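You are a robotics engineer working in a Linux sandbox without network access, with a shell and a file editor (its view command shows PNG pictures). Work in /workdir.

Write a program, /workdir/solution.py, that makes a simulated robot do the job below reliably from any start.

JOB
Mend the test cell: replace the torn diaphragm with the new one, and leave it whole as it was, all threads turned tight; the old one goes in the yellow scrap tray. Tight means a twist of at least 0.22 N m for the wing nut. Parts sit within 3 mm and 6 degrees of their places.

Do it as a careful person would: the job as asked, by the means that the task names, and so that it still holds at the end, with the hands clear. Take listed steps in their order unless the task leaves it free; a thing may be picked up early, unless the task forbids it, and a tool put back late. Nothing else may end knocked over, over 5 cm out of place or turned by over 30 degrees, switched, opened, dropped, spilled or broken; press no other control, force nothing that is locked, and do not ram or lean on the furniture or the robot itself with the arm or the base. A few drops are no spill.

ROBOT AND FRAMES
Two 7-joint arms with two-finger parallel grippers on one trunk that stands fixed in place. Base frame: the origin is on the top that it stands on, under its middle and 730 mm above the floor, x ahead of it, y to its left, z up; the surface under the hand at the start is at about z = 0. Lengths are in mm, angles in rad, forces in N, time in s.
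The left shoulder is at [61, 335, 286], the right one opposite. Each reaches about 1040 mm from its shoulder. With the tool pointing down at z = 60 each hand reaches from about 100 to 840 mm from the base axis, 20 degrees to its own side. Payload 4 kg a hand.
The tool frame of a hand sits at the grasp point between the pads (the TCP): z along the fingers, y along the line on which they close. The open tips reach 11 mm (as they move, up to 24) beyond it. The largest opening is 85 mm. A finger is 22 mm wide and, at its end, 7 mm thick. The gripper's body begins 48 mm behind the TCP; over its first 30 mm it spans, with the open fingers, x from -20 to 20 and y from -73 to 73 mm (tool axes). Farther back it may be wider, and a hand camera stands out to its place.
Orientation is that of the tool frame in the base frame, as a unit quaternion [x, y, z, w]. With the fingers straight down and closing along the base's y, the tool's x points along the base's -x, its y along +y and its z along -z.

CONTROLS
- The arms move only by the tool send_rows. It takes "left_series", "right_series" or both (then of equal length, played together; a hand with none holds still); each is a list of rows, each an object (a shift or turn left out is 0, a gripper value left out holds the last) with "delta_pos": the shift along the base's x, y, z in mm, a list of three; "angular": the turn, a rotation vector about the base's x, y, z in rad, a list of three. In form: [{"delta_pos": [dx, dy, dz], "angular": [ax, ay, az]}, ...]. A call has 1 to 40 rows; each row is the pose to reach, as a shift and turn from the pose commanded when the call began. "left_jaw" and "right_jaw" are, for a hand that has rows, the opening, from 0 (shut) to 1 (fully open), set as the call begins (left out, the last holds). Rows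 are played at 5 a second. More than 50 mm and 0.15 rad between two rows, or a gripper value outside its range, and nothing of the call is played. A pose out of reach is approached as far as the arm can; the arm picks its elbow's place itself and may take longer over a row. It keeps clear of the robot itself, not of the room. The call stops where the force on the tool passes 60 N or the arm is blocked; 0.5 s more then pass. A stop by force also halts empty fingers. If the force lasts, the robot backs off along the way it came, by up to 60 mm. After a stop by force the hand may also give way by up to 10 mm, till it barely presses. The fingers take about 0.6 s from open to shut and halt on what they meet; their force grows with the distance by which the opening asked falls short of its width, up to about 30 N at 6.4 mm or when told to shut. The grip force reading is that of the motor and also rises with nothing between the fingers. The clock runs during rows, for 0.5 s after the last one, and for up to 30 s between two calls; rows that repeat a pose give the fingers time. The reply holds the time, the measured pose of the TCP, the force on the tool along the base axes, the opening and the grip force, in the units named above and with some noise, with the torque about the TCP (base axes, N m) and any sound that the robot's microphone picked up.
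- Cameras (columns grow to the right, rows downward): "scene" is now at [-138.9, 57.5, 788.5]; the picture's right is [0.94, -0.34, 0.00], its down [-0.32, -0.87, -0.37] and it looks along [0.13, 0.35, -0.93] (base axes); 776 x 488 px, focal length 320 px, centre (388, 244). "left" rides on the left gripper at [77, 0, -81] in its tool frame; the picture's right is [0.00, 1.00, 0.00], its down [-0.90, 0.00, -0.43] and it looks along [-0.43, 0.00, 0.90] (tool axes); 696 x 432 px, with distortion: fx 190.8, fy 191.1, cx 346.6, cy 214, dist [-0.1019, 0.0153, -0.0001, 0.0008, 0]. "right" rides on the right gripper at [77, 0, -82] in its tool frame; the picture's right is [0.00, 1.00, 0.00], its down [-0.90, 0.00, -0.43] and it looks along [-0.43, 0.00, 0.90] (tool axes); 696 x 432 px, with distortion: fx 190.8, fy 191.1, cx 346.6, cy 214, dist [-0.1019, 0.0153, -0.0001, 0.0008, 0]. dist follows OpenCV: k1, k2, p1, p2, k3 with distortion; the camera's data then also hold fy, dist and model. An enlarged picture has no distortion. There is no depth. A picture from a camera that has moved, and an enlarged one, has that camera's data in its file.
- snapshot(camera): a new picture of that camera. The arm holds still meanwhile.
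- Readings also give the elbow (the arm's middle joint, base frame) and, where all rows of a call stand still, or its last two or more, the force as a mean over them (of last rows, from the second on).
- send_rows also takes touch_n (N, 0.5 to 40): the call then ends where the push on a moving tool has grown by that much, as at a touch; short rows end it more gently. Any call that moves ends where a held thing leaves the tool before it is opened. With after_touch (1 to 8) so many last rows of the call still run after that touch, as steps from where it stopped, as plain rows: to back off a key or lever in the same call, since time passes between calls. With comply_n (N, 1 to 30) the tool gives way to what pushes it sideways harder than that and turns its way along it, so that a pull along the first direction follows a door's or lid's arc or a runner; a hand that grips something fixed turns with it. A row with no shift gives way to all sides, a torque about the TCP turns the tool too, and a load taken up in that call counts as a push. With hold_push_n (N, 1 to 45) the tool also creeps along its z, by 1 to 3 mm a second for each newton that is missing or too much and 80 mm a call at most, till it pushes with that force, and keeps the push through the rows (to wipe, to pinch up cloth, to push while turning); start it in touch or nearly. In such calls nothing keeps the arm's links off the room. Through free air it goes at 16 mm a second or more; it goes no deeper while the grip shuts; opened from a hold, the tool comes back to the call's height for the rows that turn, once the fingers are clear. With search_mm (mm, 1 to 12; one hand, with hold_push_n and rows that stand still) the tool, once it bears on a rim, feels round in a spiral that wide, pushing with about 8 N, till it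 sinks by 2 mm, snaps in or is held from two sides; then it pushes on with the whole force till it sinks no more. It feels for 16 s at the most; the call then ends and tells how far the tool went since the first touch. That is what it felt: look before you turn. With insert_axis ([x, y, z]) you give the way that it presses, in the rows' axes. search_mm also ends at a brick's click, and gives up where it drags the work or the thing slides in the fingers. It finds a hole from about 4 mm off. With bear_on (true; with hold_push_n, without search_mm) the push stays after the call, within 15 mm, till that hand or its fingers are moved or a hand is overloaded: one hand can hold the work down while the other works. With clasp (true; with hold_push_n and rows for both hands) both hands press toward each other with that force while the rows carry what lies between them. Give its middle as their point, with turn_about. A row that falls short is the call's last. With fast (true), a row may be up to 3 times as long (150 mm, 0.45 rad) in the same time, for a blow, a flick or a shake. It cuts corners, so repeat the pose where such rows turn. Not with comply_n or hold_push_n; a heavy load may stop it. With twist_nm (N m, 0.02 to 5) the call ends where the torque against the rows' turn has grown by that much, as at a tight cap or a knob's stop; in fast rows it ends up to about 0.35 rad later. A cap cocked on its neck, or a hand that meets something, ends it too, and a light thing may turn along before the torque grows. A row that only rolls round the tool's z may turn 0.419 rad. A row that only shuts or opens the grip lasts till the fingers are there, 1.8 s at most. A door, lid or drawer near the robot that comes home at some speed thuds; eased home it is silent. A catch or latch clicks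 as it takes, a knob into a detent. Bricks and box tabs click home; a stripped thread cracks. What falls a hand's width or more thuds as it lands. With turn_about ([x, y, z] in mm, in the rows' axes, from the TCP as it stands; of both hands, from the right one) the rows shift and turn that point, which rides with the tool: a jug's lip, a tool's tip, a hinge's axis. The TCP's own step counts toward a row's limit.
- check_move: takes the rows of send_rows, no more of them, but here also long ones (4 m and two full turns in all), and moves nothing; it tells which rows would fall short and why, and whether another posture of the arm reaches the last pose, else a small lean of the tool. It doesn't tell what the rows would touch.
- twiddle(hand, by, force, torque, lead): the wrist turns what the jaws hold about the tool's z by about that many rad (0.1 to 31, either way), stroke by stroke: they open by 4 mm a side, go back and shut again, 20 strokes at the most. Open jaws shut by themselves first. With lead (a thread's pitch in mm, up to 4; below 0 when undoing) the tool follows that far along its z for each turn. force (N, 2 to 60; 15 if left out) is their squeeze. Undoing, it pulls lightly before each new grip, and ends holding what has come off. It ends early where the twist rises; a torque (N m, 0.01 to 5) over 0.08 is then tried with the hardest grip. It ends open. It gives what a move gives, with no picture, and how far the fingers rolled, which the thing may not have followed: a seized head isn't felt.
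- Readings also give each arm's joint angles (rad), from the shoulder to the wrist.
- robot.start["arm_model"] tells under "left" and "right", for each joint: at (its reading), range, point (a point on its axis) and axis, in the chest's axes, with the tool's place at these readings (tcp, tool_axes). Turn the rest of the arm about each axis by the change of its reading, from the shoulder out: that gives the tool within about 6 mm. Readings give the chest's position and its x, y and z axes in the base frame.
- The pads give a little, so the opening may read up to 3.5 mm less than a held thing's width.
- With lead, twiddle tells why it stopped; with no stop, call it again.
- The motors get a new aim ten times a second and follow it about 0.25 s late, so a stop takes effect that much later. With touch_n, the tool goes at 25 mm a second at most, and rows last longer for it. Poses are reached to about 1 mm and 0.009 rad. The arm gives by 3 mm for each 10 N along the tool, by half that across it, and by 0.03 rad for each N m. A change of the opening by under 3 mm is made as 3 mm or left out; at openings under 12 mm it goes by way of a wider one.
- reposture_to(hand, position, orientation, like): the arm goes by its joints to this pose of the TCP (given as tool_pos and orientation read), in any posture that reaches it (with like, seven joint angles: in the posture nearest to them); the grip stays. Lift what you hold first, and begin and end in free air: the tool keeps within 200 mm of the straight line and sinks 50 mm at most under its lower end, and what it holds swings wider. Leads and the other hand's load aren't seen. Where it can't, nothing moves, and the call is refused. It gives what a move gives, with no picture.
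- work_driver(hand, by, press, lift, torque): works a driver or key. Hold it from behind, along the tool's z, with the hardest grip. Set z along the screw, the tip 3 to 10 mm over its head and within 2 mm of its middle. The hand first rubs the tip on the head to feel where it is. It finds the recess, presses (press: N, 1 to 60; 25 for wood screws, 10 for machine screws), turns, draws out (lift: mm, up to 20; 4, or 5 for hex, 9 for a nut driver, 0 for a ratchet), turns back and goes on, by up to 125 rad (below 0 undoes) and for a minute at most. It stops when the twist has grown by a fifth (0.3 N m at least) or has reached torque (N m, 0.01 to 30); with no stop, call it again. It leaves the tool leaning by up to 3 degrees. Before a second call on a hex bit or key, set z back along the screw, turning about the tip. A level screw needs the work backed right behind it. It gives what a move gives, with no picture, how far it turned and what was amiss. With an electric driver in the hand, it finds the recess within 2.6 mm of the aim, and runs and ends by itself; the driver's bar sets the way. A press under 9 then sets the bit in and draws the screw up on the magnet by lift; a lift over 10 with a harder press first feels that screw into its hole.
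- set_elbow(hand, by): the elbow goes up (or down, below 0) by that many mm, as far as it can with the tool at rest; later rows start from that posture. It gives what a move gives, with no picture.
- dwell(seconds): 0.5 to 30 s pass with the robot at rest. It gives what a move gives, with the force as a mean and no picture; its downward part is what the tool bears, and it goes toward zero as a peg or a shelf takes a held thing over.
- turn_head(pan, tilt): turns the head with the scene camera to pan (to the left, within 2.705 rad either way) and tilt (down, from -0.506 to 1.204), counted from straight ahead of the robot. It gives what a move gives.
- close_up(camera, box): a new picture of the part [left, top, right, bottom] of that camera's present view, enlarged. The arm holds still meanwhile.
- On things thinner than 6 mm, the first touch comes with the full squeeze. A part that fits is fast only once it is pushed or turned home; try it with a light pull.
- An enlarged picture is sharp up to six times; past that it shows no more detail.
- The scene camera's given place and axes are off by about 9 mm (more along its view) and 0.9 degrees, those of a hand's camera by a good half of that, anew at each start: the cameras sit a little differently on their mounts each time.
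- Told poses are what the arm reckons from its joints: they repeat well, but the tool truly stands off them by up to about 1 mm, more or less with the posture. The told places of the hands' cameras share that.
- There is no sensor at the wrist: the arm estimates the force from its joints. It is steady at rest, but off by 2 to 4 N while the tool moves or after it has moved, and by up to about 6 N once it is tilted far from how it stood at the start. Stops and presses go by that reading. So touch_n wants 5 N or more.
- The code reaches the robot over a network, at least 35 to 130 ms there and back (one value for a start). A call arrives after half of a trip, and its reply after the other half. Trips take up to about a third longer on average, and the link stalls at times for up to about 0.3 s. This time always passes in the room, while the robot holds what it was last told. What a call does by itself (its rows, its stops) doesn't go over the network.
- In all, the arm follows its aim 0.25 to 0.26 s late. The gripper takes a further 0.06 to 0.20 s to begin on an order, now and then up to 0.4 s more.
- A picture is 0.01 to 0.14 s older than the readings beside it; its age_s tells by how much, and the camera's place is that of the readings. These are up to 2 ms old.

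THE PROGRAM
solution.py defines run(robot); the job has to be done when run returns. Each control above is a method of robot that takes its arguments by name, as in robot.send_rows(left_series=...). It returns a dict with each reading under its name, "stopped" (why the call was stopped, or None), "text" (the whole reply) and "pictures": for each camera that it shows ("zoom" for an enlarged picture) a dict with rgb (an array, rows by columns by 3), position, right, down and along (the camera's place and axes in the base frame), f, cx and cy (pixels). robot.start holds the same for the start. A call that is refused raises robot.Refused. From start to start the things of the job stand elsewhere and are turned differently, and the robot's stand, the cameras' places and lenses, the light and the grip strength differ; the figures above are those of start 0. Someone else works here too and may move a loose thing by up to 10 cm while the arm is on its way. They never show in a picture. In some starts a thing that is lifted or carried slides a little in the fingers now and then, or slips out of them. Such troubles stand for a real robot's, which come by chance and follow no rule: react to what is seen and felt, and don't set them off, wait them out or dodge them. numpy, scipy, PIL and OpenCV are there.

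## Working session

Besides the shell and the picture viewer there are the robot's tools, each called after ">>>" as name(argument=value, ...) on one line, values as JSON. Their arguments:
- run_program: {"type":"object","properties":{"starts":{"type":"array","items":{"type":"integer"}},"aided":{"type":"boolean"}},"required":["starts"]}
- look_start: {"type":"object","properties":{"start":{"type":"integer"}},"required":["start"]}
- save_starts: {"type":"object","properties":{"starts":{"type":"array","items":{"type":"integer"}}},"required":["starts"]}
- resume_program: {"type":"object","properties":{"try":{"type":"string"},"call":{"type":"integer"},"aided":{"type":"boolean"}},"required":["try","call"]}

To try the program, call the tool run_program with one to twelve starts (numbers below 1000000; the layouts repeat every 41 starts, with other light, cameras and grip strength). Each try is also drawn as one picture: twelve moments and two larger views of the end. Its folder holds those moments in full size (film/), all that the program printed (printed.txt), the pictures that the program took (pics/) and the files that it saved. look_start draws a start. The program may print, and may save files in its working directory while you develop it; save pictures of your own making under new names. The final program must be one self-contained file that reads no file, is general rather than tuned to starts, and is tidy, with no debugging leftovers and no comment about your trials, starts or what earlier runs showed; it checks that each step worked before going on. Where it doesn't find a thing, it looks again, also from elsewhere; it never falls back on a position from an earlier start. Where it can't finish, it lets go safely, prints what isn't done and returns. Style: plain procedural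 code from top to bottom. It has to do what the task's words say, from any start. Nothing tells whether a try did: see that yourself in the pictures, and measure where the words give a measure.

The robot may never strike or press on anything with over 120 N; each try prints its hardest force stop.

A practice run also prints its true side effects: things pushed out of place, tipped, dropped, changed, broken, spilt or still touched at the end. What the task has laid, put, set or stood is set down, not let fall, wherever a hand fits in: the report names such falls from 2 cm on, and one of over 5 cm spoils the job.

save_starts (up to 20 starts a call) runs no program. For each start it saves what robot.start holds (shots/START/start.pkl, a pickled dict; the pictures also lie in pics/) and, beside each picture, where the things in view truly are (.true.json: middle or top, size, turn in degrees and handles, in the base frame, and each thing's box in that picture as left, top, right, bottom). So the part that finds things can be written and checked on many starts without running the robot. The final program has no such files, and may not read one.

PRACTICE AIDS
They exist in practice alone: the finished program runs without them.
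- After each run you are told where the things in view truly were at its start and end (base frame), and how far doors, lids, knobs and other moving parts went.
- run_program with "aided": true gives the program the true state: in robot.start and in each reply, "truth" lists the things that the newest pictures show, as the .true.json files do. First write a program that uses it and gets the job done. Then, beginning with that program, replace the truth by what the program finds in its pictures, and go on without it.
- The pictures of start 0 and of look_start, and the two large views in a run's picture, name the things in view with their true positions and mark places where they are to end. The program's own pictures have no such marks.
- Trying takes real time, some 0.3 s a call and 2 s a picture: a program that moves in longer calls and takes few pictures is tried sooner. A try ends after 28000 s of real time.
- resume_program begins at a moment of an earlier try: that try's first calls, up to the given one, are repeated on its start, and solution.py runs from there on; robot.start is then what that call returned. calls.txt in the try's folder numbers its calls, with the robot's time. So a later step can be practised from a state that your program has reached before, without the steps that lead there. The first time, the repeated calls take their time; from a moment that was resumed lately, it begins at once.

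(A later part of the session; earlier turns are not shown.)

View /workdir/pics/m.png

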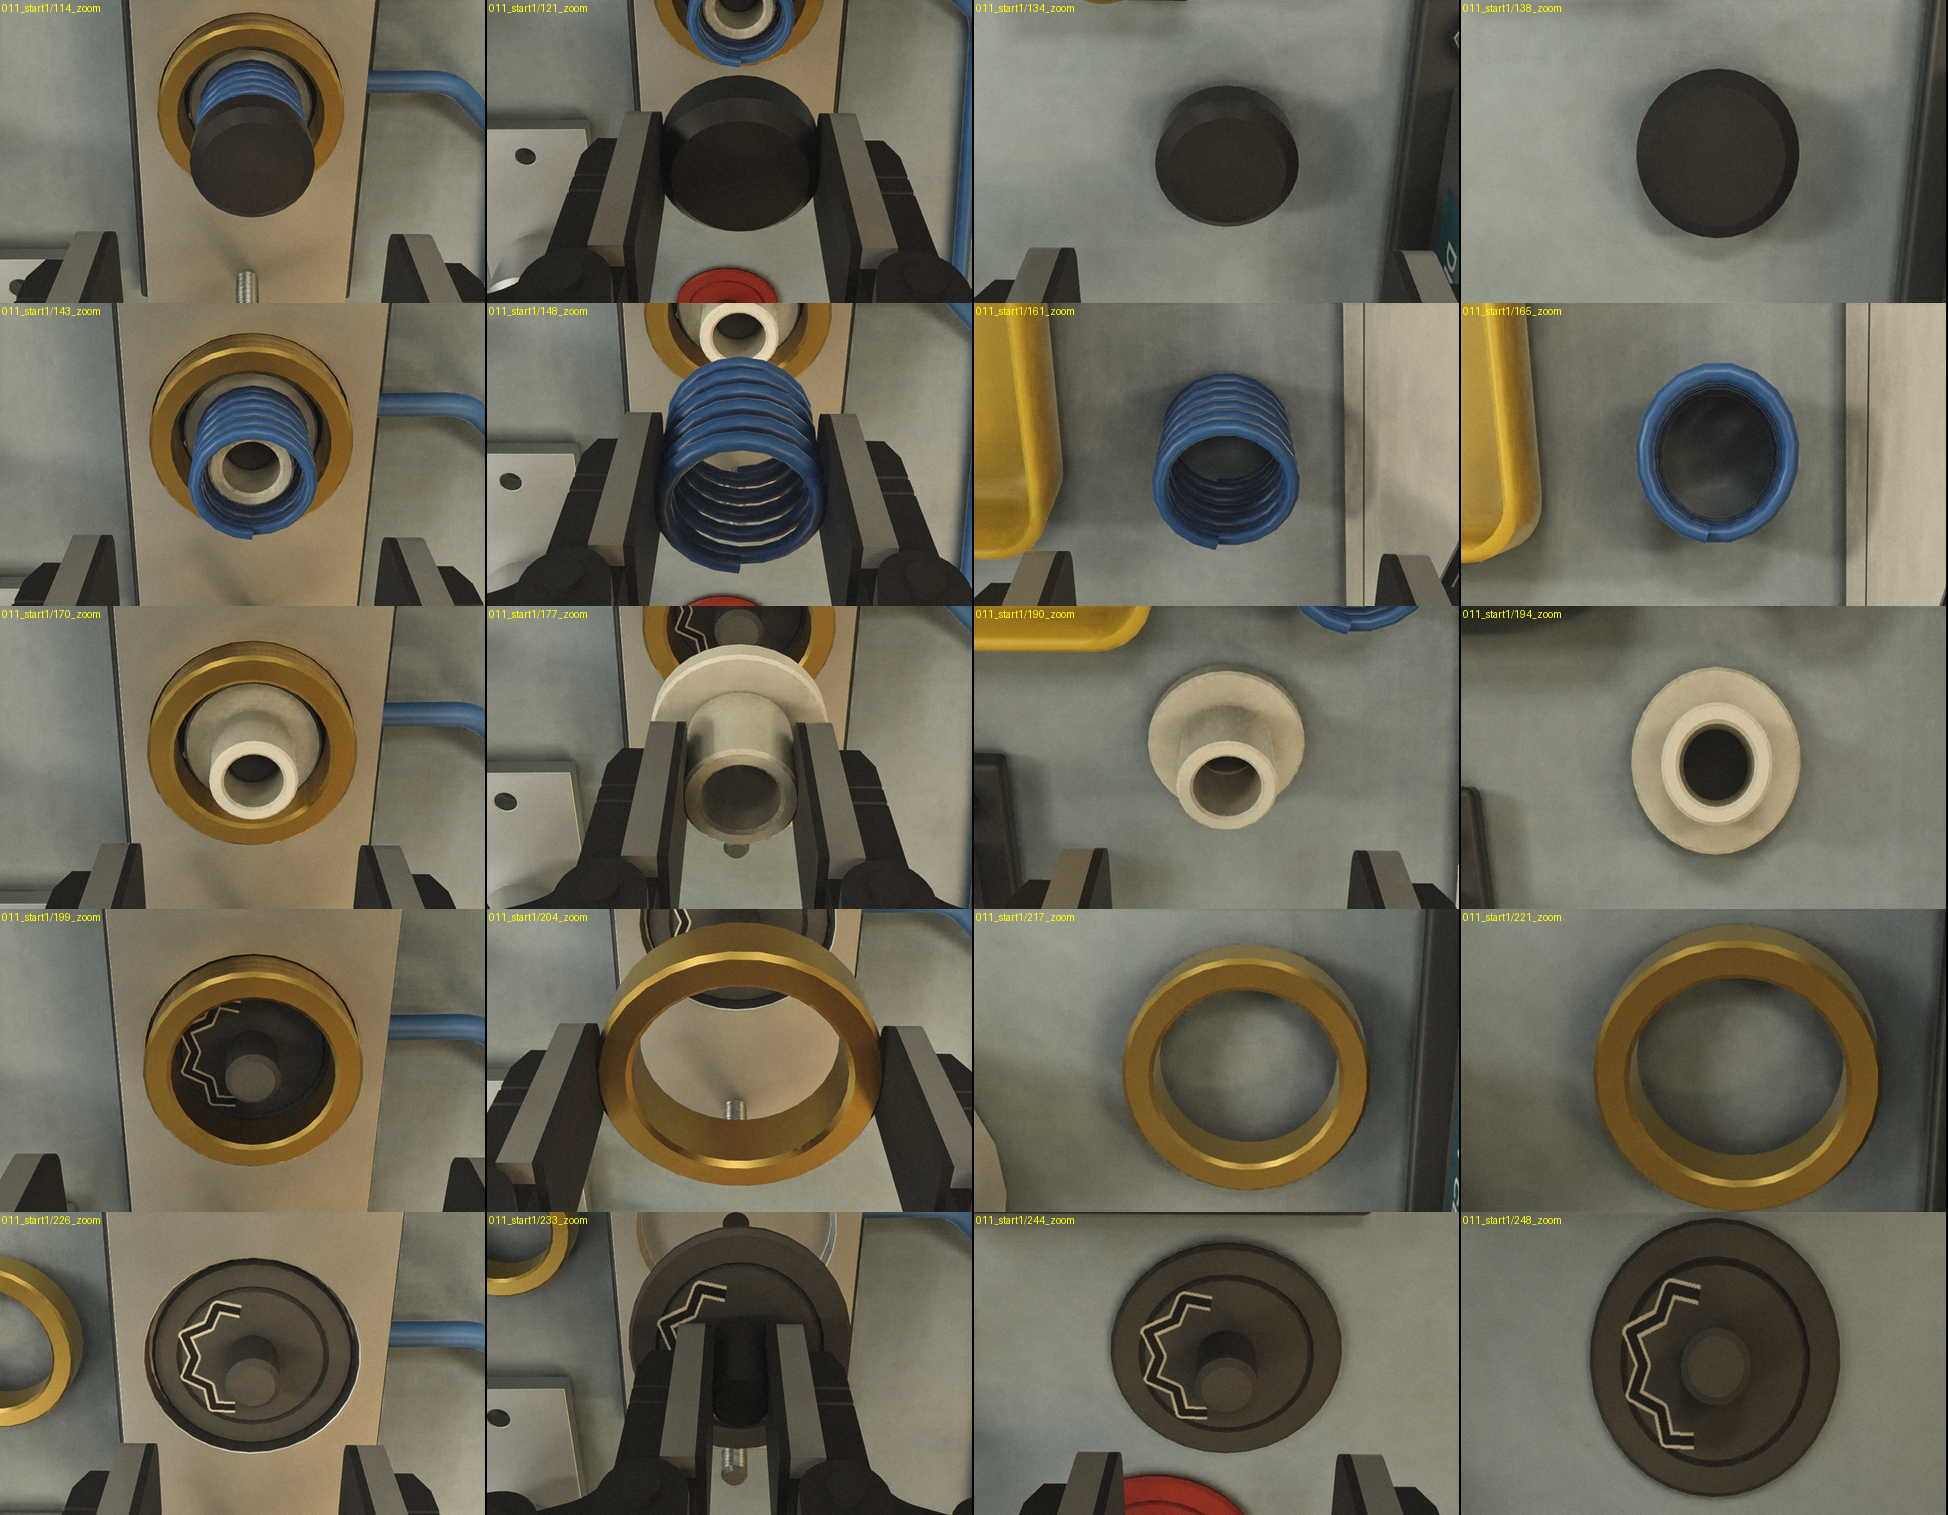

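```bash
cd /workdir; cat dev/e3.py; echo ------; cat dev/e4.py; echo -----; cat runs/009_start1/log.txt | cut -c1-220 | head -60; ls runs/009_start1 runs/013_start2
```

```text
def run(robot):
    init(robot)
    c=np.array([226.3,226.3,0]); u=np.array([1,1,0])/2**.5
    n=c-68*u
    short()
    for k in range(10):
        z=pos()[2]
        r=send([dict(delta_pos=[0,0,i]) for i in (1,2,3,3,3)]); short('pull')
        if pos()[2]>z+2.5 and abs(rd('wrist_force')[2])<4: 
            print('maybe free')
            r=zoom(n+[0,0,70],30); truth(r,['wing nut'],n)
            r=send([dict(delta_pos=[0,0,i]) for i in (2,4,6,8,10,10)],touch_n=10); short('pull')
            if not r['stopped']: break
            move([*n[:2],z])
        else: send([dict(delta_pos=[0,0,i]) for i in (-3,-3)])
        grip(55)
        turn(-np.pi); 
        grip(0); 
        turn(np.pi,dz=.625,hold=2); short('turn')
        r=zoom(n+[0,0,70],30); truth(r,['wing nut'],n)
    move(pos()+[0,0,20]); short()
    r=zoom(n+[0,0,85],35); truth(r,['wing nut'],n)
------
def run(robot):
    init(robot)
    c=np.array([226.3,226.3,0])
    key=T(robot.start,'new diaphragm')[0]['centre'][1]
    mode={86:'crank',103:'twid',93:'fast'}[int(key)]
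    move(pos()+[0,0,370-pos()[2]],hold=0)
    move([300,200,365],down(A(135)),hold=0)
    move([226,226,250],down(A(45)),hold=0)
    n=c-68*U
    if mode=='twid':
        move(n+[0,0,130],down(A(-45)),jaw=55)
        move(n+[0,0,99]); short()
        r=call('twiddle',hand='right',by=-12.0,force=25,lead=-1.25); print(r['text'])
        r=zoom(n+[0,0,70],30); truth(r,['wing nut'],n)
        return
    if mode=='fast':
        move(n+[0,0,130],down(A(45)),jaw=50)
        move(n+[0,0,99]); short()
        roll(np.pi/2,pre=3,jaw=0); short()
        for k in range(2):
            roll(-np.pi,pre=2,jaw=50,step=1.2,fast=True); short('back')
            roll(np.pi,dz=.625,pre=3,jaw=0,step=1.2,fast=True); short('fwd')
        r=zoom(n+[0,0,70],30); truth(r,['wing nut'],n)
        grip(0)
        for k in range(3):
            r=roll(-np.pi,dz=-.625,pre=3,jaw=0,twist_nm=0.3); short('tighten'); 
            if r['stopped']: break
            roll(np.pi,pre=2,jaw=50); short('back')
        r=zoom(n+[0,0,70],30); truth(r,['wing nut'],n)
        for k in range(10):
            roll(-0.05,post=2); short('more')
            r=zoom(n+[0,0,70],30); truth(r,['wing nut'],n)
        return
    for s,pk in ((-1,430*U+110*V),(1,480*U+110*V)):
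        n=c+s*68*U
        move(n+[0,0,130],down(A(45)),jaw=30,hold=0)
        move(n+[0,0,99],hold=0); 
        roll(np.pi/2,pre=3,jaw=0); short()
        grip(30,2); move(n+[0,0,125],hold=0)
        a0=A(45)
        e=lambda a: np.array([math.cos(a),math.sin(a),0])
        move(n+21*e(a0)+[0,0,125],down(A(45)),jaw=0,hold=0)
        move(n+21*e(a0)+[0,0,104],hold=0); short()
        for k in range(2):
            rows=[dict(delta_pos=(21*(e(a0+A(30)*i)-e(a0))+[0,0,1.25*i/12]).tolist()) for i in range(1,25)]
            send(rows); short('crank')
            r=zoom(n+[0,0,70],40); t=[t for t in T(r,'wing nut') if np.linalg.norm(np.array(t['centre'])-n-[0,0,80])<20][0]; print(t)
        move([*pos()[:2],130],hold=0)
        w=A((t['yaw']+90)%180-90)
        move(n+[0,0,130],down(w),jaw=50,hold=0)
        move(n+[0,0,99+t['centre'][2]-75],hold=0)
        roll(A(135)-w,dz=0.4,pre=3,jaw=0)
        for k in range(8):
            roll(-np.pi,pre=2,jaw=50); 
            roll(np.pi,dz=.625,pre=3,jaw=0); short('fwd')
            if k>=3:
                z=pos()[2]; send([dict(delta_pos=[0,0,i]) for i in (2,4,4)]); short('pull')
                if pos()[2]>z+2.8: break
                send([dict(delta_pos=[0,0,-4])])
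        park(pk,38,30)
    move(c+[0,0,150],down(A(45)),jaw=65,hold=0)
    move(c+[0,0,92],hold=0); grip(0,3); short('cover')
    move(c+[0,0,112]); short(); r=call('snapshot',camera='right'); truth(r)
    move(c+[0,0,150]); short(); r=call('snapshot',camera='right'); truth(r)
    park(150*U+95*V,39,65)
    move(c-77*U+[0,0,150]); r=zoom(c+[0,0,60],50); truth(r)
    move(c+[0,0,150],down(A(135))); r=zoom(c+[0,0,60],50); truth(r)
    move(c+[0,0,150]+60*V); r=zoom(c+[0,0,60],50); truth(r)
-----
6  t 11.3 p [178.1 178.2  99.2] az 135.5 F [-3.4, -0.8, 2.7] T [-0.19, -0.29, 0.07] o 7.9 35.1  
10  t 17.2 p [193.6 192.8 103.3] az 45.2 F [-0.3, 0.7, 1.5] T [0.06, -0.06, 0.08] o 0.0 28.3  
11 crank t 22.6 p [194.4 192.9 106.3] az 45.2 F [-0.2, -1.1, 2.8] T [0.17, -0.28, -0.06] o 0.0 28.5  
{'name': 'wing nut', 'centre': [178.0, 178.0, 78.0], 'size': [38.0, 19.0, 28.0], 'yaw': -86.0, 'tilt': 0, 'foot_top_z': [64.0, 92.0]}
13 crank t 28.0 p [194.6 192.6 108.7] az 45.2 F [0.7, -2.0, 2.3] T [0.2, -0.19, 0.09] o 0.0 28.1  
{'name': 'wing nut', 'centre': [178.0, 178.0, 80.0], 'size': [38.0, 19.0, 28.0], 'yaw': -86.0, 'tilt': 0, 'foot_top_z': [66.0, 94.0]}
20 fwd t 46.3 p [178.1 178.5 103.9] az 135.0 F [1.0, 2.9, 0.5] T [-0.02, -0.32, 0.01] o 7.9 34.9  
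22 fwd t 54.2 p [178.  178.4 104.6] az 135.0 F [-0.3, 3.3, 1.1] T [0.28, -0.08, 0.15] o 7.9 34.9  
24 fwd t 62.6 p [178.2 178.2 105.7] az 135.2 F [-2.5, 2.1, 0.5] T [-0.04, -0.14, 0.13] o 7.9 34.3  
26 fwd t 69.8 p [179.2 177.6 106.5] az 135.1 F [-0.1, -0.8, 4.0] T [0.02, 0.03, 0.16] o 7.9 34.9  
27 pull t 71.8 p [178.5 178.1 109.6] az 135.0 F [0.0, -0.4, 0.9] T [0.0, -0.09, -0.05] o 7.9 34.5  
31 parked t 78.6 p [227.4 381.7  37.8] az 134.8 F [-0.4, 0.1, 2.0] T [-0.16, -0.2, 0.19] o 7.9 34.7 stopped in row 7 (right hand): the force on the tool changed by as much as was asked; the commanded pose now lies on the
36  t 88.2 p [274.6 274.3  99.2] az 135.3 F [0.2, -3.5, -0.3] T [-0.03, -0.26, 0.04] o 7.9 34.8  
40  t 94.1 p [289.5 289.7 104.6] az 45.0 F [-2.9, -1.2, 2.0] T [0.07, -0.29, 0.03] o 0.0 28.2  
41 crank t 99.5 p [289.  289.2 105.5] az 44.8 F [0.2, -1.3, 3.4] T [0.03, 0.09, 0.04] o 0.0 28.2  
{'name': 'wing nut', 'centre': [274.0, 274.0, 78.0], 'size': [38.0, 19.0, 28.0], 'yaw': -80.0, 'tilt': 0, 'foot_top_z': [64.0, 92.0]}
43 crank t 105.0 p [289.5 289.6 108.8] az 44.8 F [0.5, -0.7, 2.5] T [0.19, 0.0, 0.14] o 0.0 28.8  
{'name': 'wing nut', 'centre': [274.0, 274.0, 80.0], 'size': [38.0, 19.0, 28.0], 'yaw': -82.0, 'tilt': 0, 'foot_top_z': [66.0, 94.0]}
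50 fwd t 124.1 p [275.2 273.9 104.9] az 135.5 F [-1.4, -4.1, 0.7] T [-0.24, -0.05, 0.05] o 7.9 34.6  
52 fwd t 132.9 p [275.  273.5 105. ] az 135.4 F [-2.7, -6.3, 1.5] T [-0.05, -0.32, 0.07] o 7.9 34.9  
54 fwd t 141.8 p [275.3 274.  106.7] az 135.3 F [-2.2, -3.2, -0.7] T [-0.21, -0.26, 0.2] o 7.9 34.8  
56 fwd t 150.2 p [275.  274.1 106.2] az 135.1 F [0.3, -2.5, -0.3] T [-0.22, -0.13, 0.02] o 7.9 35.1  
57 pull t 151.4 p [273.5 275.3 109.9] az 134.9 F [-0.2, 0.0, 0.1] T [-0.06, -0.04, 0.09] o 7.9 34.7  
61 parked t 156.9 p [265.1 360.7 124.2] az 135.3 F [-1.1, 0.1, 1.8] T [-0.08, -0.02, 0.29] o 7.9 34.6  
66 cover t 165.1 p [225.5 226.6  92.2] az 44.9 F [-1.4, -0.5, 1.0] T [-0.02, -0.21, 0.18] o 44.0 34.5  
67  t 166.1 p [226.9 226.1 111.7] az 44.9 F [-1.5, 0.0, -2.4] T [-0.03, 0.04, -0.02] o 44.0 34.8  
    new diaphragm [81.0, 86.0, 10.0] [55.0, 55.0, 19.0] -63.0 0 [0.0, 19.0]
    cell cover [227.0, 227.0, 91.0] [166.0, 58.0, 38.0] -135.0 0 [72.0, 110.0]
    wing nut [294.0, 393.0, 8.0] [38.0, 19.0, 28.0] 151.0 108 [-5.0, 21.0]
    wing nut [226.0, 383.0, 14.0] [38.0, 19.0, 28.0] 135.0 0 [0.0, 28.0]
69  t 167.4 p [225.7 226.1 150.1] az 44.9 F [-0.1, -1.1, -1.5] T [0.03, -0.02, 0.12] o 44.0 34.6  
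    new diaphragm [81.0, 86.0, 10.0] [55.0, 55.0, 19.0] -63.0 0 [0.0, 19.0]
    cell cover [226.0, 227.0, 130.0] [166.0, 58.0, 38.0] -135.0 0 [111.0, 149.0]
    wing nut [294.0, 393.0, 8.0] [38.0, 19.0, 28.0] 151.0 108 [-5.0, 21.0]
    wing nut [226.0, 383.0, 14.0] [38.0, 19.0, 28.0] 135.0 0 [0.0, 28.0]
74 parked t 172.5 p [ 39.7 173.6  43.5] az 44.9 F [-0.8, 0.2, -0.9] T [-0.18, 0.04, 0.12] o 44.0 34.6 stopped in row 4 (right hand): the force on the tool changed by as much as was asked; the commanded pose now lies on t
    new diaphragm [81.0, 86.0, 10.0] [55.0, 55.0, 19.0] -63.0 0 [0.0, 19.0]
    clamp ring [226.0, 226.0, 46.0] [56.0, 56.0, 14.0] -135.0 0 [39.0, 53.0]
    spring cap [226.0, 226.0, 78.0] [32.0, 32.0, 16.0] -135.0 0 [70.0, 86.0]
    cell cover [40.0, 175.0, 19.0] [166.0, 58.0, 38.0] -134.0 0 [0.0, 38.0]
    wing nut [294.0, 393.0, 8.0] [38.0, 19.0, 28.0] 151.0 108 [-5.0, 21.0]
    wing nut [226.0, 383.0, 14.0] [38.0, 19.0, 28.0] 135.0 0 [0.0, 28.0]
    torn diaphragm [226.0, 226.0, 45.0] [55.0, 55.0, 19.0] -135.0 0 [36.0, 55.0]
    new diaphragm [81.0, 86.0, 10.0] [55.0, 55.0, 19.0] -63.0 0 [0.0, 19.0]
    clamp ring [226.0, 226.0, 46.0] [56.0, 56.0, 14.0] -135.0 0 [39.0, 53.0]
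    piston [226.0, 226.0, 52.0] [38.0, 38.0, 27.0] -135.0 0 [39.0, 66.0]
    spring [226.0, 226.0, 60.0] [32.0, 32.0, 30.0] -135.0 0 [45.0, 75.0]
    spring cap [226.0, 226.0, 78.0] [32.0, 32.0, 16.0] -135.0 0 [70.0, 86.0]
    cell cover [40.0, 175.0, 19.0] [166.0, 58.0, 38.0] -134.0 0 [0.0, 38.0]
    wing nut [294.0, 393.0, 8.0] [38.0, 19.0, 28.0] 151.0 108 [-5.0, 21.0]
    wing nut [226.0, 383.0, 14.0] [38.0, 19.0, 28.0] 135.0 0 [0.0, 28.0]
    torn diaphragm [226.0, 226.0, 45.0] [55.0, 55.0, 19.0] -135.0 0 [36.0, 55.0]
    new diaphragm [81.0, 86.0, 10.0] [55.0, 55.0, 19.0] -63.0 0 [0.0, 19.0]
    clamp ring [226.0, 226.0, 46.0] [56.0, 56.0, 14.0] -135.0 0 [39.0, 53.0]
    piston [226.0, 226.0, 52.0] [38.0, 38.0, 27.0] -135.0 0 [39.0, 66.0]
    spring [226.0, 226.0, 60.0] [32.0, 32.0, 30.0] -135.0 0 [45.0, 75.0]
    spring cap [226.0, 226.0, 78.0] [32.0, 32.0, 16.0] -135.0 0 [70.0, 86.0]
    cell cover [40.0, 175.0, 19.0] [166.0, 58.0, 38.0] -134.0 0 [0.0, 38.0]
    wing nut [294.0, 393.0, 8.0] [38.0, 19.0, 28.0] 151.0 108 [-5.0, 21.0]
    wing nut [226.0, 383.0, 14.0] [38.0, 19.0, 28.0] 135.0 0 [0.0, 28.0]
runs/009_start1:
calls.txt
film
film.png
log.txt
pics
printed.txt
solution.py

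runs/013_start2:
cal0.pkl
cal1.pkl
cal2.pkl
cal3.pkl
cal4.pkl
calls.txt
film
film.png
log.txt
nd_hand.pkl
nd_hover.pkl
over0.pkl
over1.pkl
pics
printed.txt
solution.py
```

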